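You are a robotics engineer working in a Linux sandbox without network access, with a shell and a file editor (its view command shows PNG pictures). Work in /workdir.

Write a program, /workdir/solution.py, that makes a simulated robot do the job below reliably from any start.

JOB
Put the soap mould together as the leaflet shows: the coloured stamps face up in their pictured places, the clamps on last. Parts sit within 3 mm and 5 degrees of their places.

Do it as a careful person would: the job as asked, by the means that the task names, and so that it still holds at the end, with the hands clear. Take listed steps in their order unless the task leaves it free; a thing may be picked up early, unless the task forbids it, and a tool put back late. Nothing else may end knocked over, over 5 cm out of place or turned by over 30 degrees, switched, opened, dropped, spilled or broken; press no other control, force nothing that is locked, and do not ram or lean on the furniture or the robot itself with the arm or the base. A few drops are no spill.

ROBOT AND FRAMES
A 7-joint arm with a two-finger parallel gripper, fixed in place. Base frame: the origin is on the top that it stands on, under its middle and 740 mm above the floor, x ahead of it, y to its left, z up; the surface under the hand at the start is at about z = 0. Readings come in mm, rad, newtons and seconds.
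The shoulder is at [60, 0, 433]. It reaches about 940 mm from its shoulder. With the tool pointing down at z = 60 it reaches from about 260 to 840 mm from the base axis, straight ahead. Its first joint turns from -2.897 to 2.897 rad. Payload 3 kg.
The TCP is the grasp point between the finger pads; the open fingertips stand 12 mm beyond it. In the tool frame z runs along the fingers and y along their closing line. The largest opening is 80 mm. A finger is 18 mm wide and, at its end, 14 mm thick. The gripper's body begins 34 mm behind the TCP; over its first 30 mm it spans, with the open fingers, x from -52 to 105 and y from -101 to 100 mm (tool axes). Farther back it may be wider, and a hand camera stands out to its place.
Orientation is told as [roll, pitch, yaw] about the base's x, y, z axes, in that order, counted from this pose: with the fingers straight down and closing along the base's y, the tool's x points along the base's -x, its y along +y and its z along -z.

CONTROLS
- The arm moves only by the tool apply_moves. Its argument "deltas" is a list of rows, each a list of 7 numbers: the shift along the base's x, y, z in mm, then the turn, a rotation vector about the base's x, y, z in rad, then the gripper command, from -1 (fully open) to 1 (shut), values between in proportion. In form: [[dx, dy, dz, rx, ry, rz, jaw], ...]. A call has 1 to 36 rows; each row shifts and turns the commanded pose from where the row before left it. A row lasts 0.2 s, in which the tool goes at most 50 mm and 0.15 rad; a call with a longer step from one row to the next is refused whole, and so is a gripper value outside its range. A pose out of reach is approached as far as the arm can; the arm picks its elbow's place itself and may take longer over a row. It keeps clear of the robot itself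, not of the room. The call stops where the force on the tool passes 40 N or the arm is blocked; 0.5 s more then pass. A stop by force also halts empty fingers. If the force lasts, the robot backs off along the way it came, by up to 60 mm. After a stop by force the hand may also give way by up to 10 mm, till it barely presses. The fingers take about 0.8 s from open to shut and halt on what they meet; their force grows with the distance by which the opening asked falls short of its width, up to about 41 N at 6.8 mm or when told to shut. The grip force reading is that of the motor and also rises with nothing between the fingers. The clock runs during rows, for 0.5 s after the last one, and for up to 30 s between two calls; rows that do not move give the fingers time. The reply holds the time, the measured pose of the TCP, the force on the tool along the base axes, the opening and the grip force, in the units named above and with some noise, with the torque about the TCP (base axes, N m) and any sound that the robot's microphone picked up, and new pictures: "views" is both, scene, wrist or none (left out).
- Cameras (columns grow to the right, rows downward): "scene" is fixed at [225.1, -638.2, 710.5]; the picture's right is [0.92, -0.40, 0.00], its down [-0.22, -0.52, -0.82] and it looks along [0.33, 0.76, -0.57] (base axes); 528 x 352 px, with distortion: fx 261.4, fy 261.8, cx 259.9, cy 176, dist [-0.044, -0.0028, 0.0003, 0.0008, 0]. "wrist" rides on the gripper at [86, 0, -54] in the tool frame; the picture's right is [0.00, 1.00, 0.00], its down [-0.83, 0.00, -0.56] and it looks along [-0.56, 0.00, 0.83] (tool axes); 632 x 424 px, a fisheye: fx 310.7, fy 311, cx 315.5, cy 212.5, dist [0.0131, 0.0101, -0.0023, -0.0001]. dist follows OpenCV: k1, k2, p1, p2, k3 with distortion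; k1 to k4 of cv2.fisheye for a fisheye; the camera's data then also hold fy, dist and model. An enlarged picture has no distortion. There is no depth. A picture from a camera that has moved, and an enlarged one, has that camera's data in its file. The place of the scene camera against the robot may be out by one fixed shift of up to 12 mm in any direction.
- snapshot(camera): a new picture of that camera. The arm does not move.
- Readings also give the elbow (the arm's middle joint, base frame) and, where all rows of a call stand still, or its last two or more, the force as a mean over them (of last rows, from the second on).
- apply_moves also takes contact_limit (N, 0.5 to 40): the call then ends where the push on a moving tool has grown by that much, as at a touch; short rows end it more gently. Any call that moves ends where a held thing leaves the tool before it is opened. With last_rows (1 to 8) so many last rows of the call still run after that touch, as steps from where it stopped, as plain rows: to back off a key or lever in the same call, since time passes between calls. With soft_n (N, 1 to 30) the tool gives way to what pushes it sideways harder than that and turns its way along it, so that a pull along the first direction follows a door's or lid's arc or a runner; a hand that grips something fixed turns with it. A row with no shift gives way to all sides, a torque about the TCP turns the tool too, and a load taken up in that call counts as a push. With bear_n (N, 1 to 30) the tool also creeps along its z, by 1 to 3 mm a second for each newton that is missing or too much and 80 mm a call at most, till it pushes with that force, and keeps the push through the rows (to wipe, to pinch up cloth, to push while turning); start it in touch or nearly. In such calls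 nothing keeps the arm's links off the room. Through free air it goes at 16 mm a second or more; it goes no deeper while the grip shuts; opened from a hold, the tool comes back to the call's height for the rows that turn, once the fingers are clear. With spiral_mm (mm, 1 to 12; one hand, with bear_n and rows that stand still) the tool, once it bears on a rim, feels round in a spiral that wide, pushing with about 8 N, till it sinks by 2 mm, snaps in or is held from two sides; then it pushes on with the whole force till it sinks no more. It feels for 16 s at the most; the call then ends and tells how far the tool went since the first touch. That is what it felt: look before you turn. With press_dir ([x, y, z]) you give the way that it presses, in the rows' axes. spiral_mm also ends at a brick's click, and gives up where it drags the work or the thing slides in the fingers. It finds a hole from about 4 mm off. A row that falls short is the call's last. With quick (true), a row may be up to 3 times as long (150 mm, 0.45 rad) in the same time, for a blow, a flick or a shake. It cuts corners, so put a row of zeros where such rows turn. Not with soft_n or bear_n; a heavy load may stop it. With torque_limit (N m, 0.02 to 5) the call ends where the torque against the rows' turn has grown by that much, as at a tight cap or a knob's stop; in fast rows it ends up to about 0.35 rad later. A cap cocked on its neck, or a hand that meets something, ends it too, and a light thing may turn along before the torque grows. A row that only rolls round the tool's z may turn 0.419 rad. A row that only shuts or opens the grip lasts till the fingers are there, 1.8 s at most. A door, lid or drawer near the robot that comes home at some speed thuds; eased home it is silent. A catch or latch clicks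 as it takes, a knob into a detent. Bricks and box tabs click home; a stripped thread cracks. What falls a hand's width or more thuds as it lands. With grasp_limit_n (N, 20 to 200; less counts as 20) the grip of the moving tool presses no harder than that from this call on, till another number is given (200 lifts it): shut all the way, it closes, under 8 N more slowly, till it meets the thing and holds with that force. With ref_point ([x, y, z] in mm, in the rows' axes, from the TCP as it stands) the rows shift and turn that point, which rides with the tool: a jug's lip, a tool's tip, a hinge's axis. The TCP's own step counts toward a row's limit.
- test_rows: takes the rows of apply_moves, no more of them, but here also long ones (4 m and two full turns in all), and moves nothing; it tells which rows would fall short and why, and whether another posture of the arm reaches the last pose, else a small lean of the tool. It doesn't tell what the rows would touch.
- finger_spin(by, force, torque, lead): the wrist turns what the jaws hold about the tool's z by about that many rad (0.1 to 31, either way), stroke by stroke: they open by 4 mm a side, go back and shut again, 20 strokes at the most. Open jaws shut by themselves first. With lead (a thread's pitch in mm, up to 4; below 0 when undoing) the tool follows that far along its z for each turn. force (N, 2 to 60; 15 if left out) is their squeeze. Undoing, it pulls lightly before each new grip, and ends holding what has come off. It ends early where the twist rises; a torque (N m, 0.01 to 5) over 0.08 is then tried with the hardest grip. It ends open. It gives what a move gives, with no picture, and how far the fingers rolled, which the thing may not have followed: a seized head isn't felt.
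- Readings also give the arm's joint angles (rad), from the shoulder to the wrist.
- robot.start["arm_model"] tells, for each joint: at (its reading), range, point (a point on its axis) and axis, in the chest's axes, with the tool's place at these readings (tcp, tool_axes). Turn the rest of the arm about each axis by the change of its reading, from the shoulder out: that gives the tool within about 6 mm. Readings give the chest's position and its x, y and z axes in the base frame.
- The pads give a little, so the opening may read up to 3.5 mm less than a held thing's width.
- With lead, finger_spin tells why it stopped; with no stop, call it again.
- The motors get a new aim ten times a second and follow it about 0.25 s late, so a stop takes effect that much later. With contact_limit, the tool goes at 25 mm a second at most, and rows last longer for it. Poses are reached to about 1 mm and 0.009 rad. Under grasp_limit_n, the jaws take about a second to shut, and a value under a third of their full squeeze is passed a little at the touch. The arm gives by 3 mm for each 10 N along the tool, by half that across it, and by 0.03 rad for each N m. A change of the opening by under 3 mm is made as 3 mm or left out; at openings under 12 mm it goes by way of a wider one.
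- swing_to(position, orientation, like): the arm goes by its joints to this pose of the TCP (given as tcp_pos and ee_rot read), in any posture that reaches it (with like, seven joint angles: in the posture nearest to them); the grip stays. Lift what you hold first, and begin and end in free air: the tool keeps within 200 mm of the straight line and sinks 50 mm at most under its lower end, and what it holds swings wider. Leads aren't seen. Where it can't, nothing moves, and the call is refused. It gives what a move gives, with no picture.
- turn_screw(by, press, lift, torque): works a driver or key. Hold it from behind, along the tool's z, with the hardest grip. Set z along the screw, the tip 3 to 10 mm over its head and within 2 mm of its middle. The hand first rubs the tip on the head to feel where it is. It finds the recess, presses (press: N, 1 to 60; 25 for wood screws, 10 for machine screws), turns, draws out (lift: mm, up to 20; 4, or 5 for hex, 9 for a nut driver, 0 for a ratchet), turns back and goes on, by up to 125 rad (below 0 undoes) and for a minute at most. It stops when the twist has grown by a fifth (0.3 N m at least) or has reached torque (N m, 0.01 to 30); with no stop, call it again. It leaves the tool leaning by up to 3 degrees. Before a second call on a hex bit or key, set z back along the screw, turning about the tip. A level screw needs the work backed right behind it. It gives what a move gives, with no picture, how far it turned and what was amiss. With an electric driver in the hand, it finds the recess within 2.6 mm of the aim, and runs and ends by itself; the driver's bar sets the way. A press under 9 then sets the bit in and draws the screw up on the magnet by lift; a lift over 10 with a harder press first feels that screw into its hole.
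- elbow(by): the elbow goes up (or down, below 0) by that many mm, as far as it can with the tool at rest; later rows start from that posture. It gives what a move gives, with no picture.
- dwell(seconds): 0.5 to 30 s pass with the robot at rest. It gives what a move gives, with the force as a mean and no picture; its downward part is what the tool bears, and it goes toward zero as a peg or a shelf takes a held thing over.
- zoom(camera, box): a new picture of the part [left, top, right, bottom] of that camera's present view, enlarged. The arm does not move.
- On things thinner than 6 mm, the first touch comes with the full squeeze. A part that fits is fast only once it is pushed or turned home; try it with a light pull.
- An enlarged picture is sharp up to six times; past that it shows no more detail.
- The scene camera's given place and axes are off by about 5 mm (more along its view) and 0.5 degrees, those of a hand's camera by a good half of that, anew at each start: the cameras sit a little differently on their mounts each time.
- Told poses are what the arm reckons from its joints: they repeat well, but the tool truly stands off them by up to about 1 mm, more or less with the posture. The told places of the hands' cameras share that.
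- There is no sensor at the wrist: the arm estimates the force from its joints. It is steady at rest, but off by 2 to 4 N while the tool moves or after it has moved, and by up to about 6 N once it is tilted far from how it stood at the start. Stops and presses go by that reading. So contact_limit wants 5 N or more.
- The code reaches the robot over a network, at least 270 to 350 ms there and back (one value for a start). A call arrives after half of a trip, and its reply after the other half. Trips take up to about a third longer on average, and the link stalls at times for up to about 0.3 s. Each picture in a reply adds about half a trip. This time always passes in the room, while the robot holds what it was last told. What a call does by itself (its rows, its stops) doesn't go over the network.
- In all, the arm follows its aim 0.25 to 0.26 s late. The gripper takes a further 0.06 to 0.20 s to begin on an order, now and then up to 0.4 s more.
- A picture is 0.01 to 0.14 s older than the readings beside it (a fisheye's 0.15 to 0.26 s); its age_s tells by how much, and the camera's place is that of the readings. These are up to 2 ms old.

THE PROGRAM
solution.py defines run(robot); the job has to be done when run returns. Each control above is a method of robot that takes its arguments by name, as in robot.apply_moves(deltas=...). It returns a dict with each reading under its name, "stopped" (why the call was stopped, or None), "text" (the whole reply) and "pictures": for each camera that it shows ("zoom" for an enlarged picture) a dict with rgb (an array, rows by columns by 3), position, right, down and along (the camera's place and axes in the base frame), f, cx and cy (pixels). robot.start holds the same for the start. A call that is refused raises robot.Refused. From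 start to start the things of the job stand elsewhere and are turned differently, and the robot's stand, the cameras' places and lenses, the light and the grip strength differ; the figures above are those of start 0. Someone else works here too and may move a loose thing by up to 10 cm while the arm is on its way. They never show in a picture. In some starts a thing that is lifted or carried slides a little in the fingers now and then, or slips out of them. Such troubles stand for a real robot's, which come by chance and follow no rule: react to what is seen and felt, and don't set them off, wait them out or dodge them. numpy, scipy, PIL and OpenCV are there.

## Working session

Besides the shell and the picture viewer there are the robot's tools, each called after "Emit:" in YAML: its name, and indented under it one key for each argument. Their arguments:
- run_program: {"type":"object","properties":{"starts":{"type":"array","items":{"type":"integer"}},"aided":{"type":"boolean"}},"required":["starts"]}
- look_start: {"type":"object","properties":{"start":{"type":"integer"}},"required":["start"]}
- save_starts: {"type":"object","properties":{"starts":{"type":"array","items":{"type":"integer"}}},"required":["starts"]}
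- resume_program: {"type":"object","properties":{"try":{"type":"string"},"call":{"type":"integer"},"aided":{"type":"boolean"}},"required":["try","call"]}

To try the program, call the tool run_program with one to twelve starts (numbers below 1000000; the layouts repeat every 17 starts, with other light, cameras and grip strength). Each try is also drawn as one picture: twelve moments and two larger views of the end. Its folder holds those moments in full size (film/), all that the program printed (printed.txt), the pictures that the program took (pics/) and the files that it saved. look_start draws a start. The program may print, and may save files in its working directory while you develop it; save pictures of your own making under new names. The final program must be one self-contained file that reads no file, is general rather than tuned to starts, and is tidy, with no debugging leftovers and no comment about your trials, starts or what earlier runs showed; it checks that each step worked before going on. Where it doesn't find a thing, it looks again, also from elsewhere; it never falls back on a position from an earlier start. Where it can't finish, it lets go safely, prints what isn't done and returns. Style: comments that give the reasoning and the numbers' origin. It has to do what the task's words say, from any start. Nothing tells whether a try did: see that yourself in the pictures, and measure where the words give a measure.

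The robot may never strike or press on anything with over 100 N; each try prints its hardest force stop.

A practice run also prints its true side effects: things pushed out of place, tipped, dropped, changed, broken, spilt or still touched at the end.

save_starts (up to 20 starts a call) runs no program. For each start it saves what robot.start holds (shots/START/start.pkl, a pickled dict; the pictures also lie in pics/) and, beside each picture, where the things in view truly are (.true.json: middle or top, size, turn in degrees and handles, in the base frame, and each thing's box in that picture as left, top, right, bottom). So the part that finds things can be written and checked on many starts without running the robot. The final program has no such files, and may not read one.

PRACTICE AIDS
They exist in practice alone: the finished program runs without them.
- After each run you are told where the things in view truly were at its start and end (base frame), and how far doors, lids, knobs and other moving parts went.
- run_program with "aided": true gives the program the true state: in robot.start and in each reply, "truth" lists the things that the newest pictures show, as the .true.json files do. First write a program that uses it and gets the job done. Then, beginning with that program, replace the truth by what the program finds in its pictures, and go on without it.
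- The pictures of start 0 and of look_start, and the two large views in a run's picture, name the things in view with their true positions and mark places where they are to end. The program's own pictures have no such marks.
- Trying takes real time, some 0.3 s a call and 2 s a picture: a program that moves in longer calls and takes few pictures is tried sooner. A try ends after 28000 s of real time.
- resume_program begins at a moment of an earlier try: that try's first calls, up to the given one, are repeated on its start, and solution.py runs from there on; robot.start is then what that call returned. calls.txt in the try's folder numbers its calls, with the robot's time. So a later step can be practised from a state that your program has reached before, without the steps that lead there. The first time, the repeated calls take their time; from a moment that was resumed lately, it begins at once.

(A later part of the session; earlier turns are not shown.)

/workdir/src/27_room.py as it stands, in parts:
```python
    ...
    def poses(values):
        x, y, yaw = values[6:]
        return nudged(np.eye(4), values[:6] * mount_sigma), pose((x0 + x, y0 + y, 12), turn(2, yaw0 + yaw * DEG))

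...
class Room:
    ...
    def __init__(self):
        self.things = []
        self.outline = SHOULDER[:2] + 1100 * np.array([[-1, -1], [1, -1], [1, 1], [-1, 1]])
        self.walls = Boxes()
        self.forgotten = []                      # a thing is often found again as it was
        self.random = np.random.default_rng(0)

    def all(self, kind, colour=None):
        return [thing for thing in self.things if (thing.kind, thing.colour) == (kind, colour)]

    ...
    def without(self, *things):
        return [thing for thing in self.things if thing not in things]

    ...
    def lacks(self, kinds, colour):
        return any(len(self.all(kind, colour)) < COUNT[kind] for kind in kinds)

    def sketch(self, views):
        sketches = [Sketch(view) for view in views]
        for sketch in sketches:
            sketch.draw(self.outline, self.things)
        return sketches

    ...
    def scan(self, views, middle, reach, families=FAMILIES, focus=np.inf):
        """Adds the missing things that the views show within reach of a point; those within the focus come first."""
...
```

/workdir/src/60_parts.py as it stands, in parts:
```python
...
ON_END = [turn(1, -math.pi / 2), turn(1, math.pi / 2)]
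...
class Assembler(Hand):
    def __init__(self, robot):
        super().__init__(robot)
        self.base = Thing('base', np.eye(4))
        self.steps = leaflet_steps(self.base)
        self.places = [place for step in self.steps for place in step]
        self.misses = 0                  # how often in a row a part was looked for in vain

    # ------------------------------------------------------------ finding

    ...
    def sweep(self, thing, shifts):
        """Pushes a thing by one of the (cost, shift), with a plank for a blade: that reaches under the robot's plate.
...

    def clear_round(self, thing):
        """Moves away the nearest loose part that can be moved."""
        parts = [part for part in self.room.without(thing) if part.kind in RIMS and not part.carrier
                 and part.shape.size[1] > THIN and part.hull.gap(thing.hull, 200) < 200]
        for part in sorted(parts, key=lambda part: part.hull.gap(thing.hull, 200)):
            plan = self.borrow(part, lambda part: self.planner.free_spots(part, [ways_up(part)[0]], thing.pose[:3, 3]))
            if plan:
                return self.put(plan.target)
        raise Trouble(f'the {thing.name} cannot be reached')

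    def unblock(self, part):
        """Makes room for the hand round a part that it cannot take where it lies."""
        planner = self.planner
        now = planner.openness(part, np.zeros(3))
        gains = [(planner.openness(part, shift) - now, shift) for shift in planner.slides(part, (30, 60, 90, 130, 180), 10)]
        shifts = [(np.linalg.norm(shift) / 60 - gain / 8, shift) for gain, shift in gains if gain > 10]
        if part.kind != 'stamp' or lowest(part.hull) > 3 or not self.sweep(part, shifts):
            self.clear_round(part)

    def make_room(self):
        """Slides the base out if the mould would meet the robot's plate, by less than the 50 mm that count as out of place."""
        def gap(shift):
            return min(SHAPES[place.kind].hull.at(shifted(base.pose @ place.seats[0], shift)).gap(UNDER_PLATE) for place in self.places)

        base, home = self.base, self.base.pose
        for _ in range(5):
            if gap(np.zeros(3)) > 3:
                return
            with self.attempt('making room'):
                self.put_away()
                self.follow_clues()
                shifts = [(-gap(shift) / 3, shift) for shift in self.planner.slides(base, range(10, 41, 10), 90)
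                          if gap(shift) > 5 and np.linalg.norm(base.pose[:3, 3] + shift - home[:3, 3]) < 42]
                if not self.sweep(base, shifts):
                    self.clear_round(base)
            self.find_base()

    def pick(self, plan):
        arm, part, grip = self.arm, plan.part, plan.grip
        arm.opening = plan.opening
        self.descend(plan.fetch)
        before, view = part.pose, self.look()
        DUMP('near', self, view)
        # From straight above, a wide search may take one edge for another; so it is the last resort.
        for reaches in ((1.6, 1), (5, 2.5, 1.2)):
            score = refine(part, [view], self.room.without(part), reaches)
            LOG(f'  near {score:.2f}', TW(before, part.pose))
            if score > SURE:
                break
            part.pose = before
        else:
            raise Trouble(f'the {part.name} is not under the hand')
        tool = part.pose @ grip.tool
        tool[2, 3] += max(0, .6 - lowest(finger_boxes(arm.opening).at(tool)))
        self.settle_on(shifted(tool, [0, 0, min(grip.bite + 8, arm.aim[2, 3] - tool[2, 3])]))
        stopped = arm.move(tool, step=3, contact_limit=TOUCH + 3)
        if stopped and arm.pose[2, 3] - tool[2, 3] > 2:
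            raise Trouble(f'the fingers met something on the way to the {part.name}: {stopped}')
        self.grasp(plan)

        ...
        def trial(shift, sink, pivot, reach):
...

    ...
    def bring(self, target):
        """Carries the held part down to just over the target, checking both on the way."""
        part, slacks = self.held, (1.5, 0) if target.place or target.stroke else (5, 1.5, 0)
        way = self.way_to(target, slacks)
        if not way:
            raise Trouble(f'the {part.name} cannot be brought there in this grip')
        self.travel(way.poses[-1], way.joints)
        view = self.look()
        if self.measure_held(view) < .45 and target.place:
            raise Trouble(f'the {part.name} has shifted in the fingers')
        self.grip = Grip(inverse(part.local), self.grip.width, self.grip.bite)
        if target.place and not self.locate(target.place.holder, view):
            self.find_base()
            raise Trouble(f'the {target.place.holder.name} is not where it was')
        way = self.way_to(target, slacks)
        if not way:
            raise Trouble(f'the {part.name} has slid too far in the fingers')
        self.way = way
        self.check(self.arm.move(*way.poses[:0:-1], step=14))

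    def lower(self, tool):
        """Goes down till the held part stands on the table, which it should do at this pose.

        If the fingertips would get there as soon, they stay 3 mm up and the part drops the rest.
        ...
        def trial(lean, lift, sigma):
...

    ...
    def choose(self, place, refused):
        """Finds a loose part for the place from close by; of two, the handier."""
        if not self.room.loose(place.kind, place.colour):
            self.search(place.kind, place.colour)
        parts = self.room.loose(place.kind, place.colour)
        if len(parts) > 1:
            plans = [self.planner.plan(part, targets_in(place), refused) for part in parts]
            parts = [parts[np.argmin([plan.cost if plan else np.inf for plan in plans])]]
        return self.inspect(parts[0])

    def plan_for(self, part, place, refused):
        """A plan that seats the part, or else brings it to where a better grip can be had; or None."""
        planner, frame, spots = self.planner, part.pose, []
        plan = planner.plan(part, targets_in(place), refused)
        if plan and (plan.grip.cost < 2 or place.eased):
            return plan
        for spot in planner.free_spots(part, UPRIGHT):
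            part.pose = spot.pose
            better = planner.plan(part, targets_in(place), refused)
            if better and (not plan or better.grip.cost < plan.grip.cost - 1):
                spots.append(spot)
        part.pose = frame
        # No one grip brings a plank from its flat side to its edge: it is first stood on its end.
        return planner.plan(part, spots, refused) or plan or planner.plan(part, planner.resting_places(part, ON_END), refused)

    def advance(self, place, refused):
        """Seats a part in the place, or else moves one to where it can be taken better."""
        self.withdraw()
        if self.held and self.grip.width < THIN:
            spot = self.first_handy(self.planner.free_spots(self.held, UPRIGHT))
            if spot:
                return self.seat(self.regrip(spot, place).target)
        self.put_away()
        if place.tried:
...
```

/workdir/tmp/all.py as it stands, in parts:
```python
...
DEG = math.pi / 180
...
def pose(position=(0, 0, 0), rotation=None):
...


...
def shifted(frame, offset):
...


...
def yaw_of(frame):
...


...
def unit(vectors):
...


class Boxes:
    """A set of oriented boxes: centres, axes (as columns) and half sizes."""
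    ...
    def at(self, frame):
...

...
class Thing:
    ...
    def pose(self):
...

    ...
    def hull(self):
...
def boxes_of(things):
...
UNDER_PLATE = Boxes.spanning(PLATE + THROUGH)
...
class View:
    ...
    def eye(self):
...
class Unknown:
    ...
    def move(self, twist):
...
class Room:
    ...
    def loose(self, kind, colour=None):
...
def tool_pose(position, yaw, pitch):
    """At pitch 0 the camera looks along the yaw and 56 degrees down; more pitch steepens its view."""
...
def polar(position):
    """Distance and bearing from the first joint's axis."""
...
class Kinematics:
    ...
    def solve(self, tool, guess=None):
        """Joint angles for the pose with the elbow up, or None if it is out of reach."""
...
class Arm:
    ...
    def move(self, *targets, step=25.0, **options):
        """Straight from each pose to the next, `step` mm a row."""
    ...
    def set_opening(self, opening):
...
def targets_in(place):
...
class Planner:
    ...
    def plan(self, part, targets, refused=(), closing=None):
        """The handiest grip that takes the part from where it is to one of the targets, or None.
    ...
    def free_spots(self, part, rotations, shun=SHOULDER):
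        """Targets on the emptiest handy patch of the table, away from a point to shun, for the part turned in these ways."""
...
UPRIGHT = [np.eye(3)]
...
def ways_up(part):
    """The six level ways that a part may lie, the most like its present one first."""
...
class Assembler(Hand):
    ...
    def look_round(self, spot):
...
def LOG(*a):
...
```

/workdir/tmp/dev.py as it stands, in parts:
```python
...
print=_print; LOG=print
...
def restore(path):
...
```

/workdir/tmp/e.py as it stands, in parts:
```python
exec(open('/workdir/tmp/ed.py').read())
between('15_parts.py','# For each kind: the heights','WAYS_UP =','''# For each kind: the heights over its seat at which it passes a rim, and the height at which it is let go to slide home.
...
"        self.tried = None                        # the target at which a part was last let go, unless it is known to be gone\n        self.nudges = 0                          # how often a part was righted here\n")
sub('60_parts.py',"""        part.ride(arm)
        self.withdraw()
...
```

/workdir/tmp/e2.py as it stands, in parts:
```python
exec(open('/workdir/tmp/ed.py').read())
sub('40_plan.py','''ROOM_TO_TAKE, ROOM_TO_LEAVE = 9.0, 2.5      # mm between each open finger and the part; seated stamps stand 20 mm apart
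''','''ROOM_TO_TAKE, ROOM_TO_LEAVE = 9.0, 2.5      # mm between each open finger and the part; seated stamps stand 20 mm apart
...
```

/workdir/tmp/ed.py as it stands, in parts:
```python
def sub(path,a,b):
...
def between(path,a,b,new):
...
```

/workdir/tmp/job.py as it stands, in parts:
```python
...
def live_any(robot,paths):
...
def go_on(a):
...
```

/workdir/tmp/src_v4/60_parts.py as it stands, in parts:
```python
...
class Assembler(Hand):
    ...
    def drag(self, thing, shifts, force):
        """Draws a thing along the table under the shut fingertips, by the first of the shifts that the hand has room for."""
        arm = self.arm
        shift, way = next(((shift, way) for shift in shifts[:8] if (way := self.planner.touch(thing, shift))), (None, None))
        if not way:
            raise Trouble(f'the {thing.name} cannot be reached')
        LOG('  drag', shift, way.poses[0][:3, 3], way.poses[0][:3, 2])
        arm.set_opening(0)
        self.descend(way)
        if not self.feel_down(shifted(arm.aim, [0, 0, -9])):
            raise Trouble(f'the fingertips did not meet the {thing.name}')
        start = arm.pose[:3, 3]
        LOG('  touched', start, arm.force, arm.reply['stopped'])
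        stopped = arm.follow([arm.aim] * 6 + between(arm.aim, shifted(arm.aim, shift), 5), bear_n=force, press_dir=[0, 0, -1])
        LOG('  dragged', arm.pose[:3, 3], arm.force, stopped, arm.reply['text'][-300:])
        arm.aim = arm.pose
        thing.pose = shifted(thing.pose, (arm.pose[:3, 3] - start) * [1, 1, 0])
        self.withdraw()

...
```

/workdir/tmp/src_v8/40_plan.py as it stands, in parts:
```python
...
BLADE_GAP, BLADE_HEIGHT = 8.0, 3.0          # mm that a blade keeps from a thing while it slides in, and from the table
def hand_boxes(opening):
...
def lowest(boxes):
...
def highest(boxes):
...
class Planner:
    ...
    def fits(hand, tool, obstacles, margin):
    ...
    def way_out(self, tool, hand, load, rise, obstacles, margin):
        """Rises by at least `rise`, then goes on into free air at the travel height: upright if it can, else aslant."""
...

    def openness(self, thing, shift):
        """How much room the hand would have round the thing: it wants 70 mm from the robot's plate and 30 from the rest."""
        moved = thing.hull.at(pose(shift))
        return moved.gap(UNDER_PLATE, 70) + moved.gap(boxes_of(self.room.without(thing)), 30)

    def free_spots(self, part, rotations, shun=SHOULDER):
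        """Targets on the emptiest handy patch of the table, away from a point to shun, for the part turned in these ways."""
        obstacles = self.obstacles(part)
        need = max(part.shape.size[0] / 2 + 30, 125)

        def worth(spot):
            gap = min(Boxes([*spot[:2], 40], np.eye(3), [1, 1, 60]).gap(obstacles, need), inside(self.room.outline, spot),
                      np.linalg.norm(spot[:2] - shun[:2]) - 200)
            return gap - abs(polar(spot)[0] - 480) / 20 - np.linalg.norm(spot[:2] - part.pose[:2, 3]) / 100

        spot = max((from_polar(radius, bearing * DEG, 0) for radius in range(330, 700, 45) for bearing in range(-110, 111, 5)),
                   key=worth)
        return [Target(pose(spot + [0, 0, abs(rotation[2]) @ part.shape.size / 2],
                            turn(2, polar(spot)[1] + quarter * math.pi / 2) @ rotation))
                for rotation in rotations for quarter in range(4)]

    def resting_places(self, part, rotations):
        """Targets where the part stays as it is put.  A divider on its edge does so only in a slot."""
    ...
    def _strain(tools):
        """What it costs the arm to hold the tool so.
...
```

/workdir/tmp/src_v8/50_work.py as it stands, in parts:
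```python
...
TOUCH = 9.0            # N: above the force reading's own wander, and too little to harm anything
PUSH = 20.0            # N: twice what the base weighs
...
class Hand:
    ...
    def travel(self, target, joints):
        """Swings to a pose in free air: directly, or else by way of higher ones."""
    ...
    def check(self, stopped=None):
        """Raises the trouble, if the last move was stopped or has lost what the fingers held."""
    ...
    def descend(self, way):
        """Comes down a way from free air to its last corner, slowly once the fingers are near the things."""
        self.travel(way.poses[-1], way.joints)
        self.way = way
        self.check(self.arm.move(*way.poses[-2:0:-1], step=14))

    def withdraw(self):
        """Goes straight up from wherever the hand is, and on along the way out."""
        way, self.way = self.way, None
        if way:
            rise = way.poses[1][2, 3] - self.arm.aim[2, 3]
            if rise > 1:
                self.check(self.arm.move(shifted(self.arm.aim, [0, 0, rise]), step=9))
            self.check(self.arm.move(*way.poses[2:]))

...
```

```bash
cd /workdir && sed -n 70,100p tmp/dev.py; cat tmp/ed.py; cat tmp/live.py; cat > tmp/t14.py <<'E'
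exec(open('/workdir/tmp/dev.py').read())
a,vs=restore('runs/047_start1011/d180')
for t in a.room.things: print(t.name,t.pose[:3,3],round(np.degrees(yaw_of(t.pose))),t.pose[2,:3])
part=a.room.loose('clamp')[0]; place=[p for p in a.places if not p.part][0]; P=a.planner
print(part.pose)
frame=part.pose
for spot in P.free_spots(part,UPRIGHT):
    part.pose=spot.pose; b=P.plan(part,targets_in(place)); part.pose=frame
    pl=P.plan(part,[spot])
    print(spot.pose[:3,3],round(np.degrees(yaw_of(spot.pose))),b and b.cost,pl and pl.cost)
E
python3 tmp/t14.py; sed -n 490,505p runs/047_start1011/log.txt | cut -c1-150
```

```text
    cam=Camera(); vs=[]
    for o in out:
        v=View(o,cam); v.screen=(finger_boxes(80).grown(3)+HAND_BODY).at(v.told@inverse(CT)); vs.append(v)
    return vs,tr,st
def tri(obs):
    from scipy.optimize import least_squares
    r=least_squares(lambda p:np.concatenate([v.project(p)-np.array(q) for v,q in obs]),[200,0,50]); return r.x,abs(r.fun).max()
def truth_things(tr):
    out=[]
    for t in tr:
        nm=t['name']; T=pose(t['centre'],turn(2,t['yaw']*DEG)); col=None
        if 'stamp' in nm: k='stamp'; col=nm.split()[0]; T[2,3]=5.5; T=T@pose((0,0,0),turn(2,90*DEG))
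        elif 'base' in nm: k='base'
        elif 'rest' in nm: k='long rest' if t['size'][1]>200 else 'short rest'
        elif 'leaflet' in nm:
            if 'leaflet' not in SHAPES: continue
            k='leaflet'; T=pose(t['centre'][:2]+[0],T[:3,:3])@pose((0,-96.5,0))@LEAFLET_LEAN
        elif nm in('long divider','short divider'): k=nm
        else: k=nm.split()[-1]
        if k not in SHAPES: continue
        if t.get('tilt',0)>45 and k!='stamp': T=T@pose((0,0,0),turn(0,90*DEG))
        if not any(o.kind==k and np.linalg.norm(o.pose[:3,3]-T[:3,3])<8 for o in out): out.append(Thing(k,T,col))
    return out
def restore(path):
    import types
    s=pickle.load(open(path if path.endswith('.pkl') else path+'.pkl','rb')); a=Assembler.__new__(Assembler)
    a.camera=Camera(); a.camera.offset=s['offset']; a.camera.table=s['table']; a.room=Room(); a.room.outline=s['outline']; a.room.walls=Boxes(**s['walls'])
    a.arm=types.SimpleNamespace(pose=s['pose'],aim=s['pose'],width=s['width'],joints=s['joints'],model=Kinematics(s['start']))
    a.planner=Planner(a.arm.model,a.room,s['mount']); a.held=None; a.way=None; a.clues=[]; a.misses=0; a.tag=s['tag']
    T=a.room.things=[Thing(k,p,c) for k,c,p,_ in s['things']]
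    if not a.room.all('base') and s['tag']!='survey':
def sub(path,a,b):
    path='/workdir/src/'+path; s=open(path).read(); assert s.count(a)>=1,(path,a[:60]); open(path,'w').write(s.replace(a,b))
def between(path,a,b,new):
    "replaces from the start of a up to (not including) b; b=None means to the end"
    path='/workdir/src/'+path; s=open(path).read(); i=s.index(a); j=len(s) if b is None else s.index(b,i+1); open(path,'w').write(s[:i]+new+s[j:])
# live(robot,'RUN/dN') -> an Assembler in the dumped state, for resume_program jobs
def live(robot,path):
    s=pickle.load(open('/workdir/runs/'+path+'.pkl','rb')); robot.start={**s['start'],**robot.start}
    a=Assembler(robot); a.camera.offset=s['offset']; a.camera.table=s['table']; a.room.outline=s['outline']; a.room.walls=Boxes(**s['walls'])
    T=a.room.things=[Thing(k,p,c) for k,c,p,_ in s['things']]
    if not a.room.all('base'):
        head,n=path.rsplit('/d',1)
        for e in range(int(n),0,-1):
            b=[t for t in pickle.load(open(f'/workdir/runs/{head}/d{e}.pkl','rb'))['things'] if t[0]=='base']
            if b: T.append(Thing('base',b[0][2])); break
    k=T.index(a.room.all('base')[0]); a.base.pose=T[k].pose; T[k]=a.base
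    if s['places'][0]>=0 and astray(T[s['places'][0]],min(targets_in(a.places[0]),key=lambda t:astray(T[s['places'][0]],t)))>20: a.base.pose=a.base.pose@pose((0,2*MOULD_Y,0),turn(2,math.pi))
    for t,(_,_,_,c) in zip(T,s['things']):
        if c: t.ride(a.base if c=='base' else a.arm)
        if c=='arm': a.held=t; a.arm.opening=0; a.held_at=a.arm.pose[:3,3]
    for p,i in zip(a.places,s['places']): p.part=T[i] if i>=0 else None; p.tried=p.part and min(targets_in(p),key=lambda t:astray(p.part,t))
    if s['grip']: a.grip=Grip.__new__(Grip); vars(a.grip).update(s['grip'])
    if not a.held: a.arm.opening=a.arm.width
    if 'aim' in s: a.arm.aim=s['aim']; a.way=s['way'] and Way(**s['way'])
    return a
def live_any(robot,paths):
    return live(robot,min(paths,key=lambda p:np.linalg.norm(pickle.load(open('/workdir/runs/'+p+'.pkl','rb'))['pose'][:3,3]-robot.start['tcp_pos'])))
def go_on(a):
    done=[k for k,st in enumerate(a.steps) if all(p.part for p in st)]
    ok=all(a.work_through(a.places[:a.places.index(st[-1])+1]) for st in a.steps[done[-1] if done else 0:])
    a.release(); print('done',ok,[p.name for p in a.places if not p.part])
base [341.55 -59.6   12.17] -135 [ 0. -0.  1.]
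leaflet [ 601.64 -281.65  132.1 ] -137 [-0.   -0.52  0.86]
long rest [629.6  113.14  10.01] -123 [-0. -0.  1.]
pink stamp [411.2  -49.44  26.26] 135 [0. 0. 1.]
orange stamp [371.35 -88.52  26.44] -45 [-0. -0.  1.]
yellow stamp [ 331.36 -128.55   26.71] -45 [-0. -0.  1.]
green stamp [356.73   4.35  26.62] -45 [-0. -0.  1.]
purple stamp [317.2  -35.21  26.73] -45 [-0. -0.  1.]
blue stamp [277.61 -74.82  26.86] 135 [0. 0. 1.]
short rest [ 270.53 -390.62   10.63] 45 [0.01 0.   1.  ]
side [ 400.84 -118.96   42.88] 45 [-0.  0.  1.]
side [287.44  -6.02  43.41] -135 [ 0. -0.  1.]
end [406.81  -0.44  46.81] 135 [0. 0. 1.]
end [ 281.67 -124.55   47.55] -45 [-0.  0.  1.]
long divider [344.1  -62.16  47.19] -135 [ 0. -0.  1.]
short divider [363.63 -42.31  47.16] 135 [0. 0. 1.]
short divider [323.97 -82.08  47.38] -45 [-0. -0.  1.]
clamp [421.26  14.76  62.1 ] -45 [0. 0. 1.]
clamp [417.09 299.83 104.2 ] -111 [ 1.  0. -0.]
[[ -0.    -0.65  -0.76 417.09]
 [ -0.     0.76  -0.65 299.83]
 [  1.     0.    -0.   104.2 ]
 [  0.     0.     0.     1.  ]]
[416.21 298.9   14.  ] 40 2.5227200323709216 None
[416.21 298.9   14.  ] 130 2.5227200323709216 None
[416.21 298.9   14.  ] -140 2.5227200323709216 None
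[416.21 298.9   14.  ] -50 2.5227200323709216 None
[d179]  inspect 0.58 [417.1 299.8 104.2] up [ 1.  0. -0.] [ 0.2  0.1 -0.4  0.4 -0.  -0. ]
    true-est [-0.2  0.2 -0. ] tilt 90 est 90.0
  plan 1.0 aside [96.  0.  0.] lean 0 bite 20
[d180]  near 0.89 [ 0.2  0.1  0.3  0.1 -0.1  0. ]
  width 12.1
[d181]  held 0.88 [-0.2  0.3 -0.5 -0.4  0.3 -0.1]
    true-est [0.1 0.3 0.7] tilt 90 est 89.8
[d182]  inspect 0.60 [415.4 298.2 104.2] up [ 1. -0.  0.] [ 0.2 -0.1  1.4  0.2  0.   0.1]
    true-est [-0.2  0.2 -1. ] tilt 90 est 90.0
  plan 1.0 aside [96.  0.  0.] lean 0 bite 20
[d183]  near 0.89 [ 0.3  0.3 -0.1  0.1 -0.2 -0. ]
  width 12.1
[d184]  held 0.85 [-0.8 -0.1 -0.6 -0.2  0.4  0. ]
    true-est [-0.3  0.3  0.3] tilt 90 est 89.5
[d185]  inspect 0.57 [415.8 298.1 104.6] up [ 1. -0.  0.] [ 0.6 -0.1  0.9  0.3  0.   0. ]
    true-est [-0.6 -0.2 -0.1] tilt 90 est 90.0
```

```bash
cd /workdir && cp -r src tmp/src_v9 && sed -n 1,135p src/10_geometry.py
```

```text
# ---------------------------------------------------------------- geometry

def pose(position=(0, 0, 0), rotation=None):
    result = np.eye(4)
    result[:3, 3] = position
    if rotation is not None:
        result[:3, :3] = rotation
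    return result


def turn(axis, angle):
    """Rotation about the x (0), y (1) or z (2) axis."""
    i, j = (axis + 1) % 3, (axis + 2) % 3
    result = np.eye(3)
    result[i, i] = result[j, j] = math.cos(angle)
    result[j, i] = math.sin(angle)
    result[i, j] = -result[j, i]
    return result


def from_rotvec(vector):
    return cv2.Rodrigues(np.asarray(vector, float))[0]


def to_rotvec(rotation):
    return Rotation.from_matrix(rotation).as_rotvec()


def inverse(frame):
    return pose(-frame[:3, :3].T @ frame[:3, 3], frame[:3, :3].T)


def apply(frame, points):
    return np.asarray(points, float) @ frame[:3, :3].T + frame[:3, 3]


def shifted(frame, offset):
    return pose(frame[:3, 3] + offset, frame[:3, :3])


def nudged(frame, twist):
    """The frame after a shift and a turn given in its own axes."""
    return frame @ pose(twist[:3], from_rotvec(twist[3:]))


def twist_between(start, end):
    step = inverse(start) @ end
    return np.r_[step[:3, 3], to_rotvec(step[:3, :3])]


def yaw_of(frame):
    return math.atan2(frame[1, 0], frame[0, 0])


def wrap(angle):
    return (angle + math.pi) % (2 * math.pi) - math.pi


def unit(vectors):
    return vectors / (np.linalg.norm(vectors, axis=-1, keepdims=True) + 1e-12)


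class Boxes:
    """A set of oriented boxes: centres, axes (as columns) and half sizes."""

    def __init__(self, centre=(), axes=(), half=()):
        self.centre = np.asarray(centre, float).reshape(-1, 3)
        self.axes = np.asarray(axes, float).reshape(-1, 3, 3)
        self.half = np.asarray(half, float).reshape(-1, 3)

    @staticmethod
    def spanning(*ranges):
        """Upright boxes, each given as (x0, x1, y0, y1, z0, z1)."""
        ranges = np.array(ranges, float).reshape(-1, 3, 2)
        return Boxes(ranges.mean(2), [np.eye(3)] * len(ranges),
                     abs(ranges[..., 1] - ranges[..., 0]) / 2)

    def __add__(self, other):
        return Boxes(np.r_[self.centre, other.centre], np.r_[self.axes, other.axes],
                     np.r_[self.half, other.half])

    def __len__(self):
        return len(self.centre)

    def at(self, frame):
        return Boxes(apply(frame, self.centre), frame[:3, :3] @ self.axes, self.half)

    def grown(self, margin):
        return Boxes(self.centre, self.axes, self.half + margin)

    def cast(self, eye, rays):
        """How far each unit ray goes from the eye before it meets a box."""
        result = np.full(len(rays), np.inf)
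        for centre, axes, half in zip(self.centre, self.axes, self.half):
            to_box = centre - eye
            near = np.flatnonzero(to_box @ to_box - (rays @ to_box) ** 2 < half @ half)
            if len(near):
                rate = 1 / (rays[near] @ axes + 1e-12)
                middle, spread = (to_box @ axes) * rate, half * abs(rate)
                enter, leave = (middle - spread).max(1), (middle + spread).min(1)
                result[near] = np.minimum(result[near], np.where((enter < leave) & (leave > 0), enter, np.inf))
        return result

    def hide(self, eye, points):
        """Which of the points lie more than 1 mm behind a box's face, as seen from the eye."""
        return self.cast(eye, unit(points - eye)) < np.linalg.norm(points - eye, axis=1) - 1

    def gap(self, other, far=60.0):
        """Least distance to the other boxes, by separating axes; below 0 where they overlap."""
        offset = other.centre[None] - self.centre[:, None]
        ours = np.linalg.norm(self.half, axis=1)[:, None]
        outside = abs(np.einsum('ijk,jkl->ijl', offset, other.axes)) - other.half
        i, j = np.nonzero(np.linalg.norm(np.maximum(outside, 0), axis=2) < ours + far)
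        if not len(i):
            return far
        a, b = self.axes[i].transpose(0, 2, 1), other.axes[j].transpose(0, 2, 1)
        crossed = np.cross(a[:, :, None], b[:, None]).reshape(-1, 9, 3)
        length = np.linalg.norm(crossed, axis=2, keepdims=True)
        crossed = np.where(length > 1e-3, crossed / np.maximum(length, 1e-3), a[:, :1])
        trial = np.concatenate([a, b, crossed], 1)
        apart = (abs(trial @ offset[i, j][..., None]) - abs(trial @ self.axes[i]) @ self.half[i][..., None]
                 - abs(trial @ other.axes[j]) @ other.half[j][..., None])
        return min(far, apart.max(1).min())


class Shape:
    """A block with rectangular cuts, centred on its own frame.

    It is divided into cells along all cutting planes; the edges and the
    solid boxes both follow from those cells.
    """

    def __init__(self, size, cuts=(), rounding=0.0, marks=()):
        self.size = np.array(size, float)
        self.rounding = rounding
```

```bash
cd /workdir && cat > tmp/e1.py <<'E'
exec(open('/workdir/tmp/ed.py').read())
# --- room: doubtful places
sub('27_room.py',"""        self.forgotten = []                      # a thing is often found again as it was
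""","""        self.forgotten = []                      # a thing is often found again as it was
        self.unseen = Boxes()                    # where the hand has met something that no picture showed
""")
sub('27_room.py',"""    def sketch(self, views):""","""    def doubtful(self):
        \"\"\"Where something may lie although it was not seen there.\"\"\"
        return self.unseen + boxes_of(thing for thing in self.forgotten if self.lacks([thing.kind], thing.colour))

    def sketch(self, views):""")
sub('40_plan.py',"""        obstacles = self.obstacles(part)
        need = max(""","""        obstacles = self.obstacles(part) + self.room.doubtful()
        need = max(""")
# --- descents with a contact limit
sub('50_work.py',"""        self.travel(way.poses[-1], way.joints)
        self.way = way
        self.check(self.arm.move(*way.poses[-2:0:-1], step=14))
""","""        self.way = way
        stopped = self.arm.move(*way.poses[:0:-1], step=14, contact_limit=PUSH)
        if stopped:
            self.room.unseen += Boxes(self.arm.pose[:3, 3], np.eye(3), [30, 30, 100])
        self.check(stopped)
""")
sub('50_work.py','"""Comes down a way from free air to its last corner, slowly once the fingers are near the things."""','"""Comes down a way from free air to its last corner, ready to stop at anything unforeseen."""')
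sub('50_work.py',"self.check(self.arm.move(*way.poses[2:]))","self.check(self.arm.move(*[stop for stop in way.poses[2:] if stop[2, 3] > self.arm.aim[2, 3] - 8]))")
sub('60_parts.py',"""        self.descend(plan.fetch)
""","""        self.travel(plan.fetch.poses[-1], plan.fetch.joints)
        self.descend(plan.fetch)
""")
sub('60_parts.py',"""        self.way = way
        self.check(self.arm.move(*way.poses[:0:-1], step=14))
""","""        self.descend(way)
""")
# --- nothing lies under the table
sub('60_parts.py',"""        self.misses = 0
        if seen.kind == 'stamp':""","""        self.misses = 0
        seen.pose = shifted(seen.pose, [0, 0, max(0, seen.shape.size.min() / 2 - seen.pose[2, 3])])
        if seen.kind == 'stamp':""")
# --- look ahead
between('60_parts.py',"    def plan_for(","    def advance(",'''    def leading_on(self, part, spots, targets, refused, dearest=np.inf):
        """Those spots from which the part could be taken on to one of the targets, by a grip that costs less than the dearest."""
        frame, good = part.pose, []
        for spot in spots:
            part.pose = spot.pose
            onward = self.planner.plan(part, targets, refused)
            if onward and onward.grip.cost < dearest:
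                spot.cost = onward.cost
                good.append(spot)
        part.pose = frame
        return good

    def plan_for(self, part, place, refused):
        """A plan that seats the part, or else brings it to where a better grip can be had; or None."""
        planner = self.planner
        plan = planner.plan(part, targets_in(place), refused)
        if plan and (plan.grip.cost < 2 or place.eased):
            return plan
        upright = self.leading_on(part, planner.free_spots(part, UPRIGHT), targets_in(place), refused, plan.grip.cost - 1 if plan else np.inf)
        # No one grip brings a plank from its flat side to its edge: it is first stood on its end.
        return (planner.plan(part, upright, refused) or plan
                or planner.plan(part, self.leading_on(part, planner.resting_places(part, ON_END), upright, refused), refused))

''')
# --- shove
sub('40_plan.py',"    def openness(",'''    def shove(self, thing, shifts):
        """The handiest way in for the shut fingers to push the thing by one of the (cost, shift), and their pose at the end; or None.

        The fingertips go just over the table, or else over what the thing leans on.
        """
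        obstacles, hand, trials = self.obstacles(thing), hand_boxes(0), []
        for (cost, shift), quarter, pitch, tips in itertools.product(shifts, range(4), (0, 25, -25), (0, highest(thing.hull) - 8)):
            tool = tool_pose(thing.pose[:3, 3], math.atan2(shift[1], shift[0]) + quarter * math.pi / 2, pitch * DEG)
            tool[2, 3] += max(tips, 1.5) - lowest(hand.at(tool))
            trials.append((cost + self._strain(tool[None])[0] + tips / 10, tool, shift))
        for _, tool, shift in sorted(trials, key=lambda trial: trial[0]):
            ahead = unit(shift)
            starts = (shifted(tool, -back * ahead) for back in itertools.count(0, 3))
            start = next(start for start in starts if hand.at(start).gap(thing.hull) > BLADE_GAP)
            end = shifted(start, shift + BLADE_GAP * ahead)
            steps = [start] + between(start, end, 15)
            if (all(self.fits(hand, step, obstacles, 3) for step in steps) and self.model.solve(end) is not None
                    and any(hand.at(step).gap(thing.hull, 0) < -2 for step in steps)):
                way = self.way_out(start, hand, Boxes(), highest(thing.hull) + 5, obstacles + thing.hull, 3)
                if way:
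                    return way, end
        return None

    def openness(''')
between('40_plan.py',"    def openness(","    def free_spots(",'''    def openness(self, thing, shift):
        """How much room the hand would have round the thing: it wants 70 mm from the robot's plate and 30 from the rest.

        Beyond 620 mm from the robot it can hardly lean any more.
        """
        moved = thing.hull.at(pose(shift))
        return (moved.gap(UNDER_PLATE, 70) + moved.gap(boxes_of(self.room.without(thing)), 30)
                - max(0, polar(moved.centre[0])[0] - 620) / 4)

''')
between('60_parts.py',"    def clear_round(","    def clear_round(" if 0 else "        \"\"\"Moves away the nearest",'''    def shove(self, thing, shifts):
        """Pushes a thing by one of the (cost, shift) with the shut fingers.  Returns whether there was room to do so."""
        arm = self.arm
        way, end = self.planner.shove(thing, shifts) or (None, None)
        if way:
            start = way.poses[0]
            LOG('  shove', thing.name, start[:3, 3], end[:3, 3], start[:3, 2])
            self.travel(way.poses[-1], way.joints)
            arm.set_opening(0)
            self.descend(way)
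            self.check(arm.move(start, step=3, contact_limit=TOUCH))
            arm.move(end, step=5, contact_limit=PUSH)
            push = arm.pose[:3, 3] - start[:3, 3]
            LOG('  pushed', push, arm.reply['ft_force'], arm.reply['stopped'])
            thing.pose = shifted(thing.pose, (push - BLADE_GAP * unit(push)) * [1, 1, 0])
            arm.move(start, step=5, contact_limit=PUSH)
        return bool(way)

    def clear_round(self, thing):
''')
between('60_parts.py',"    def unblock(","    def make_room(",'''    def unblock(self, part):
        """Makes room for the hand round a part that it cannot take where it lies."""
        planner = self.planner
        now = planner.openness(part, np.zeros(3))
        lengths = (30, 60, 90, 130, 180, 230)
        # A plank goes straight only along its own axes.
        slides = planner.slides(part, lengths, 10 if part.kind == 'stamp' else 90)
        gains = [(planner.openness(part, shift) - now, shift) for shift in slides]
        shifts = [(np.linalg.norm(shift) / 60 - gain / 8, shift) for gain, shift in gains if gain > 10]
        lying = lowest(part.hull) < 3 and highest(part.hull) < 60
        if not lying or not (part.kind == 'stamp' and self.sweep(part, shifts) or self.shove(part, shifts)):
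            self.clear_round(part)

''')
E
python3 tmp/e1.py && cat > tmp/t15.py <<'E'
exec(open('/workdir/tmp/dev.py').read())
for d,kind in (('1005/d74','end'),('1010/d68','side'),('1011/d180','clamp')):
    a,vs=restore('runs/047_start'+d); P=a.planner
    place=[p for p in a.places if not p.part][0]
    if not a.room.loose(kind) or a.tag=='examine': a.room.scan(vs,vs[0].eye,430)
    for part in a.room.loose(kind):
        t=time.time(); pl=a.plan_for(part,place,[])
        print(d,part.name,part.pose[:3,3],part.pose[2,:3],pl and (pl.cost,pl.target.pose[:3,3],pl.target.pose[:3,2]),f'{time.time()-t:.1f}s')
        if not pl:
            t=time.time(); now=P.openness(part,np.zeros(3))
            gains=[(P.openness(part,s)-now,s) for s in P.slides(part,(30,60,90,130,180,230),90)]
            print([(round(g),s[:2].round()) for g,s in gains])
            r=P.shove(part,[(np.linalg.norm(s)/60-g/8,s) for g,s in gains if g>10])
            print('  shove',r and (r[0].poses[0][:3,3],r[1][:3,3],r[1][:3,2]),f'{time.time()-t:.1f}s')
E
python3 tmp/t15.py
```

```text
1005/d74 end [ 389.97 -167.48    5.79] [0. 1. 0.] None 1.6s
[(0, array([ 25., -17.])), (0, array([ 49., -34.])), (1, array([17., 25.])), (0, array([-25.,  17.])), (0, array([-49.,  34.])), (12, array([-74.,  51.])), (21, array([-107.,   74.])), (-20, array([-148.,  103.])), (-61, array([-189.,  131.]))]
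  shove None 0.2s
1010/d68 side [735.62 119.49  16.49] [ 0.    0.9  -0.44] None 0.9s
[(-7, array([26., 14.])), (-15, array([53., 29.])), (-22, array([79., 43.])), (-31, array([114.,  62.])), (-43, array([158.,  86.])), (-24, array([202., 110.])), (7, array([-26., -14.])), (14, array([-53., -29.])), (17, array([-79., -43.])), (17, array([ 14., -26.]))]
  shove (array([714.15, 159.03,  38.35]), array([732.28, 125.64,  38.35]), array([ 0.,  0., -1.])) 0.4s
1011/d180 clamp [417.09 299.83 104.2 ] [ 1.  0. -0.] (np.float64(8.724952339061755), array([416.21, 298.9 , 104.  ]), array([ 0.64, -0.77,  0.  ])) 48.3s
```

```bash
cd /workdir && RAW=1 K=1 python3 tmp/sd.py 047_start1005 74 && cp tmp/a.png tmp/b.png && RAW=1 K=1 python3 tmp/sd.py 047_start1010 68 && python3 -c "
import cv2,numpy as np
cv2.imwrite('tmp/a.png',np.hstack([cv2.imread('tmp/b.png'),cv2.imread('tmp/a.png')]))"; cat >> tmp/t15.py <<'E'
E
python3 - <<'E'
exec(open('/workdir/tmp/dev.py').read())
a,vs=restore('runs/047_start1005/d74')
for t in a.room.things:
    if not t.carrier: print(t.name,t.pose[:3,3],round(np.degrees(yaw_of(t.pose))),t.pose[2,:3])
E
```

```text
base [448.69  46.13  11.36] -135 [-0. -0.  1.]
leaflet [ 713.84 -155.6   132.47] -137 [-0.   -0.51  0.86]
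short rest [ 373.51 -280.96   10.25] -135 [-0.  0.  1.]
short divider [ 324.18 -241.53   29.33] 45 [ 0.   -0.01  1.  ]
short divider [ 353.99 -270.7    29.61] 45 [ 0.   -0.01  1.  ]
clamp [676.46 194.01  19.75] 37 [ 0.   -0.01  1.  ]
clamp [647.71 232.78  19.67] 37 [ 0. -0.  1.]
long rest [704.9  155.37   9.8 ] -143 [-0.01  0.    1.  ]
long divider [704.91 155.59  28.46] -143 [-0.  0.  1.]
```

View /workdir/tmp/a.png

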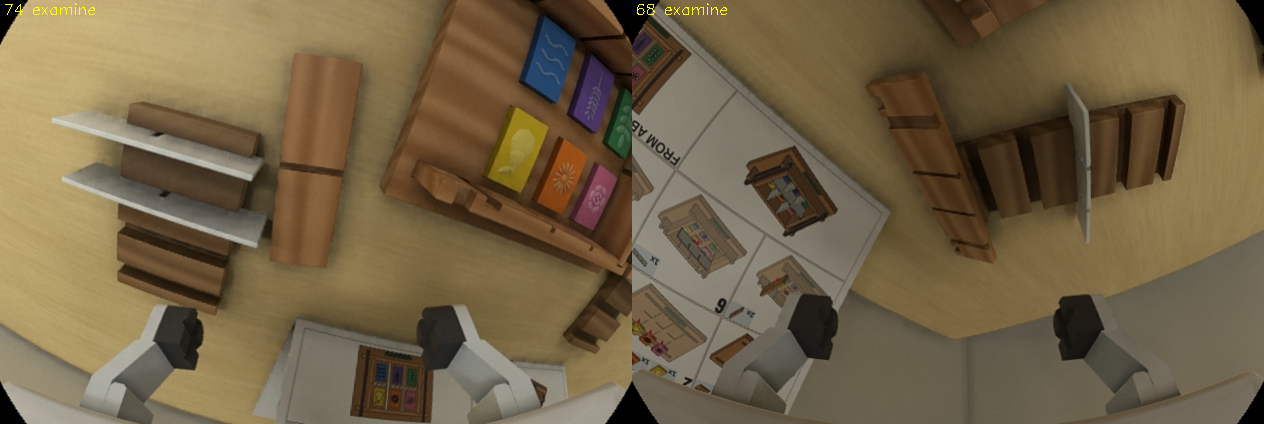

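```bash
cd /workdir && cat > tmp/t16.py <<'E'
exec(open('/workdir/tmp/dev.py').read())
a,vs=restore('runs/047_start1005/d74'); P=a.planner; a.room.scan(vs,vs[0].eye,430)
thing=a.room.loose('end')[0]; shift=np.array([-74,51,0.]); ahead=unit(shift); hand=hand_boxes(0); obstacles=P.obstacles(thing)
for q in range(4):
  for pitch in (0,25,-25):
    tool=tool_pose(thing.pose[:3,3],math.atan2(shift[1],shift[0])+q*math.pi/2,pitch*DEG); tool[2,3]+=1.5-lowest(hand.at(tool))
    start=next(s for s in (shifted(tool,-b*ahead) for b in itertools.count(0,3)) if hand.at(s).gap(thing.hull)>8); end=shifted(start,shift+8*ahead)
    steps=[start]+between(start,end,15)
    g={t.name:round(min(hand.at(s).gap(t.boxes) for s in steps)) for t in a.room.without(thing)}
    print(q,pitch,{k:v for k,v in g.items() if v<8},P.model.solve(end) is not None,bool(P.way_out(start,hand,Boxes(),17,obstacles+thing.hull,3)))
E
python3 tmp/t16.py
```

```text
0 0 {'leaflet': -16, 'short divider': -5} True False
0 25 {'short divider': -13} False False
0 -25 {'leaflet': -35, 'short divider': -15} True False
1 0 {'leaflet': -30, 'short divider': 7} True False
1 25 {'leaflet': -19, 'short divider': -18} True False
1 -25 {'base': -6, 'leaflet': -37} False False
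2 0 {'short divider': -5} True True
2 25 {'leaflet': -11, 'short divider': -15} True False
2 -25 {'leaflet': -25, 'short divider': 0} False False
3 0 {'leaflet': -30, 'short divider': 7} True False
3 25 {'leaflet': -37} True False
3 -25 {'leaflet': -19, 'short rest': -3, 'short divider': -17} True False
```

```bash
cd /workdir && cat > tmp/e2.py <<'E'
exec(open('/workdir/tmp/ed.py').read())
between('40_plan.py',"        for (cost, shift), quarter, pitch, tips in","        for _, tool, shift in sorted",'''        for (cost, shift), twist, pitch, tips in itertools.product(
                shifts, range(0, 360, 30), (0, 25, -25), (1.5, max(1.5, highest(thing.hull) - 6))):
            tool = tool_pose(thing.pose[:3, 3], math.atan2(shift[1], shift[0]) + twist * DEG, pitch * DEG)
            tool[2, 3] += tips - lowest(hand.at(tool))
            # A finger's corner would turn the thing more than a face does.
            trials.append((cost + self._strain(tool[None])[0] + tips / 10 + (twist % 90 > 0), tool, shift))
''')
sub('40_plan.py',"all(self.fits(hand, step, obstacles, 3) for step in steps) and self.model.solve(end)","all(self.fits(hand, step, obstacles, 2) for step in steps) and self.model.solve(end)")
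sub('40_plan.py',"obstacles + thing.hull, 3)","obstacles + thing.hull, 2)")
E
python3 tmp/e2.py; sed -i "s/,('1011\/d180','clamp'))/)/" tmp/t15.py; python3 tmp/t15.py
```

```text
1005/d74 end [ 389.97 -167.48    5.79] [0. 1. 0.] None 2.0s
[(0, array([ 25., -17.])), (0, array([ 49., -34.])), (1, array([17., 25.])), (0, array([-25.,  17.])), (0, array([-49.,  34.])), (12, array([-74.,  51.])), (21, array([-107.,   74.])), (-20, array([-148.,  103.])), (-61, array([-189.,  131.]))]
  shove None 0.8s
1010/d68 side [735.62 119.49  16.49] [ 0.    0.9  -0.44] None 1.2s
[(-7, array([26., 14.])), (-15, array([53., 29.])), (-22, array([79., 43.])), (-31, array([114.,  62.])), (-43, array([158.,  86.])), (-24, array([202., 110.])), (7, array([-26., -14.])), (14, array([-53., -29.])), (17, array([-79., -43.])), (17, array([ 14., -26.]))]
  shove (array([714.15, 159.03,  40.35]), array([732.28, 125.64,  40.35]), array([ 0.,  0., -1.])) 1.1s
```

```bash
cd /workdir && cat > tmp/t16.py <<'E'
exec(open('/workdir/tmp/dev.py').read())
for d,kind in (('1005/d74','end'),('1010/d68','side')):
    a,vs=restore('runs/047_start'+d); P=a.planner; a.room.scan(vs,vs[0].eye,430)
    part=a.room.loose(kind)[0]
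    for way in ways_up(part)[:3]:
        t=time.time(); pl=P.plan(part,P.free_spots(part,[way]))
        print(way[2],pl and (pl.cost,pl.grip.tool[:3,3],pl.grip.bite,pl.opening,pl.target.pose[:3,3]),time.time()-t)
E
python3 tmp/t16.py
```

```text
[0. 1. 0.] (np.float64(7.485817794957657), array([-55.,   8.,   0.]), 10, np.float64(58.0), array([ 219.04, -436.96,    6.  ])) 0.5700626373291016
[1. 0. 0.] None 0.19892406463623047
[0. 0. 1.] None 0.05272054672241211
[0. 1. 0.] None 0.41020822525024414
[ 0.  0. -1.] None 0.06353378295898438
[1. 0. 0.] None 0.11449980735778809
```

```bash
cd /workdir && cat > tmp/e3.py <<'E'
exec(open('/workdir/tmp/ed.py').read())
sub('60_parts.py',"""                or planner.plan(part, self.leading_on(part, planner.resting_places(part, ON_END), upright, refused), refused))
""","""                or planner.plan(part, self.leading_on(part, planner.resting_places(part, ON_END), upright, refused), refused)
                or planner.plan(part, planner.resting_places(part, ways_up(part)[:1]), refused))
""")
sub('60_parts.py',"""        # No one grip brings a plank from its flat side to its edge: it is first stood on its end.
""","""        # No one grip brings a plank from its flat side to its edge: it is first stood on its end.
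        # Where the hand has no room to lean for that, the plank is carried into the open as it lies.
""")
sub('60_parts.py','''of two, the handier."""''','''of two, one that has fallen on the mould, or else the handier."""''')
sub('60_parts.py',"""        parts = self.room.loose(place.kind, place.colour)
        if len(parts) > 1:""","""        parts = self.room.loose(place.kind, place.colour)
        mould = boxes_of(thing for thing in self.room.things if self.base in (thing, thing.carrier))
        parts = [part for part in parts if part.hull.gap(mould) < 3] or parts
        if len(parts) > 1:""")
E
python3 tmp/e3.py; grep -h -B3 "slipped out" runs/03[4-9]*/log.txt runs/04[0-6]*/log.txt | grep -v "^--" | grep "STOP\|slipped\|held\|try" | cut -c1-140 | sed 's/the commanded pose is now the measured one//' | head -70
```

```text
  STOP stopped in row 1: the held thing left the tool;  [ 236.6 -379.7   55.9]
!! purple stamp: the purple stamp slipped out
  STOP stopped in row 4: the held thing left the tool;  [373.1 523.9 167.1]
!! long divider: the long divider slipped out
  STOP stopped in row 5: the held thing left the tool;  [ 435.1 -109.9   81.8]
!! short divider: the short divider slipped out
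  STOP stopped in row 5: the held thing left the tool;  [449.7 381.   85.5]
!! blue stamp: the end slipped out
  STOP stopped in row 4: the held thing left the tool;  [ 476.5 -213.9  175.6]
!! blue stamp: the end slipped out
  STOP stopped in row 6: the held thing left the tool;  [316.  230.1 175.7]
!! blue stamp: the blue stamp slipped out
  STOP the held thing left the tool;  [ 249.6 -271.2  175.6]
!! green stamp: the green stamp slipped out
  STOP stopped in row 6: the held thing left the tool;  [ 446.4 -162.    88.4]
!! short divider: the short divider slipped out
  STOP the held thing left the tool;  [318.1 408.3 270.6]
!! side: the side slipped out
  STOP stopped in row 4: the held thing left the tool;  [ 187.1 -252.1  125.1]
!! orange stamp: the orange stamp slipped out
  STOP stopped in row 6: the held thing left the tool;  [ 201.8 -281.6  167.2]
!! orange stamp: the orange stamp slipped out
  STOP stopped in row 5: the held thing left the tool;  [ 169.  -406.   121.5]
!! yellow stamp: the yellow stamp slipped out
  STOP the held thing left the tool;  [391.1 327.7 175.1]
!! blue stamp: the blue stamp slipped out
  STOP stopped in row 4: the held thing left the tool;  [193.3 543.9  66.4]
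!! clamp: the clamp slipped out
  STOP stopped in row 6: the held thing left the tool;  [253.2  64.9 175.8]
!! orange stamp: the orange stamp slipped out
  STOP stopped in row 6: the held thing left the tool;  [356.3 212.4 174.7]
!! yellow stamp: the yellow stamp slipped out
  STOP stopped in row 4: the held thing left the tool;  [ 19.7 466.7  46.8]
!! yellow stamp: the yellow stamp slipped out
  STOP stopped in row 6: the held thing left the tool;  [476.8 330.8  84.3]
!! end: the end slipped out
  STOP stopped in row 4: the held thing left the tool;  [ 92.6 702.8  65.8]
!! clamp: the clamp slipped out
  STOP stopped in row 9: the held thing left the tool;  [252.7 143.7 138.1]
!! blue stamp: the blue stamp slipped out
  STOP the held thing left the tool;  [ 522.8 -167.3  176. ]
!! purple stamp: the purple stamp slipped out
  STOP stopped in row 6: the held thing left the tool;  [303.1 142.5 174.2]
!! orange stamp: the orange stamp slipped out
  STOP stopped in row 6: the held thing left the tool;  [251.1 399.8 121.4]
!! purple stamp: the purple stamp slipped out
  STOP stopped in row 5: the held thing left the tool;  [456.9 104.4  78.9]
!! short divider: the short divider slipped out
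  STOP the held thing left the tool;  [331.2 450.6 175.2]
!! pink stamp: the pink stamp slipped out
  STOP stopped in row 5: the held thing left the tool;  [415.1 -16.5 146.4]
!! yellow stamp: the yellow stamp slipped out
  STOP the held thing left the tool;  [315.6 300.5 175.3]
!! pink stamp: the pink stamp slipped out
  held again 0.80 [-0.1 -0.6 -4.6  0.  -1.5 -0.2]
  STOP stopped in row 3: the held thing left the tool;  [312.4 246.5  55.4]
!! orange stamp: the orange stamp slipped out
  STOP stopped in row 4: the held thing left the tool;  [ 224.9 -126.3  132. ]
!! yellow stamp: the yellow stamp slipped out
  STOP stopped in row 4: the held thing left the tool;  [ 285.6 -144.1  131. ]
!! yellow stamp: the yellow stamp slipped out
```

```bash
cd /workdir && cat tmp/callof.py; python3 tmp/callof.py 047_start1005 74; python3 tmp/callof.py 047_start1010 68; python3 tmp/callof.py 047_start1011 179; cat build.sh; (cat tmp/live.py; cat <<'E'
def run(robot):
    a=live_any(robot,['047_start1005/d74','047_start1010/d68','047_start1011/d179'])
    a.look_round(a.arm.pose[:3,3])
    go_on(a)
E
) > tmp/job.py; ./build.sh tmp/job.py
```

```text
# callof.py RUN d.. : the call that took the dump's last view
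import pickle,sys,glob,json,numpy as np
R='/workdir/runs/'+sys.argv[1]
calls=[l.split()[0] for l in open(R+'/calls.txt') if 'snapshot' in l or 'zoom' in l]
pics=[json.load(open(f)) for f in sorted(glob.glob(R+'/pics/*.json'),key=lambda f:int(f.split('/')[-1].split('_')[0])) if 'true' not in f and '/000_' not in f]
calls=calls[len(calls)-len(pics):]
for d in sys.argv[2:]:
    s=pickle.load(open(f'{R}/d{d}.pkl','rb')); l=s['views'][-1][0]
    print(d,s['tag'],[c for c,p in zip(calls,pics) if np.allclose(p['position'],l['position'],atol=.051) and np.allclose(p['down'],l['down'],atol=2e-4)])
74 examine ['395']
68 examine ['386']
179 examine ['964']
#!/bin/sh
# concatenates the sources; an optional argument replaces the job module (for experiments)
cd /workdir
if [ -n "$1" ]; then cat $(ls src/*.py | grep -v 90_) "$1" > solution.py; else cat src/*.py > solution.py; fi
```

Emit:
resume_program:
  try: "047_start1010"
  call: 386
  aided: true

```text
start 1010: the program ran to its end; ended at 1564 s after 338 calls; force stops 0; side effects: none; picture: runs/049_start1010/film.png
truly, at the start (base frame, mm): pink soap stamp middle [479.0, -84.0, 6.0], turned -18.0 degrees; orange soap stamp middle [212.0, -21.0, 6.0], turned -129.0 degrees; yellow soap stamp middle [68.0, -163.0, 6.0], turned -56.0 degrees; green soap stamp middle [230.0, -346.0, 6.0], turned -6.0 degrees; purple soap stamp middle [558.0, -51.0, 6.0], turned 59.0 degrees; blue soap stamp middle [181.0, -71.0, 6.0], turned -134.0 degrees; dark mould clamp middle [440.0, 329.0, 14.0], turned 57.0 degrees; dark mould clamp middle [654.0, 281.0, 20.0], turned -150.0 degrees; long divider middle [678.0, 239.0, 29.0], turned -150.0 degrees; mould side middle [702.0, 198.0, 33.0], turned -150.0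 degrees; mould side middle [725.0, 156.0, 33.0], turned 30.0 degrees; short divider middle [307.0, -169.0, 29.0], turned -132.0 degrees; short divider middle [338.0, -197.0, 29.0], turned -132.0 degrees; mould end middle [369.0, -226.0, 29.0], turned -132.0 degrees; mould end middle [481.0, -351.0, 23.0], turned -14.0 degrees; soap mould base middle [413.0, 82.0, 12.0], turned -135.0 degrees
truly, at the end (base frame, mm): pink soap stamp middle [482.0, 93.0, 26.0], turned 45.0 degrees; orange soap stamp middle [442.0, 53.0, 26.0], turned -135.0 degrees; yellow soap stamp middle [403.0, 13.0, 26.0], turned -135.0 degrees; green soap stamp middle [429.0, 146.0, 26.0], turned -135.0 degrees; purple soap stamp middle [389.0, 107.0, 26.0], turned -135.0 degrees; blue soap stamp middle [350.0, 67.0, 26.0], turned -135.0 degrees; dark mould clamp middle [338.0, 2.0, 62.0], turned 135.0 degrees; dark mould clamp middle [492.0, 156.0, 62.0], turned 135.0 degrees; long divider middle [415.0, 80.0, 47.0], turned 45.0 degrees; mould side middle [472.0, 23.0, 43.0], turned 45.0 degrees; mould side middle [359.0, 136.0, 43.0], turned -135.0 degrees; short divider middle [396.0, 60.0, 47.0], turned 135.0 degrees; short divider middle [435.0, 100.0, 47.0], turned -45.0 degrees; mould end middle [353.0, 17.0, 47.0], turned -45.0 degrees; mould end middle [478.0, 142.0, 47.0], turned 135.0 degrees; soap mould base middle [413.0, 82.0, 12.0], turned -135.0 degrees
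done True []
```

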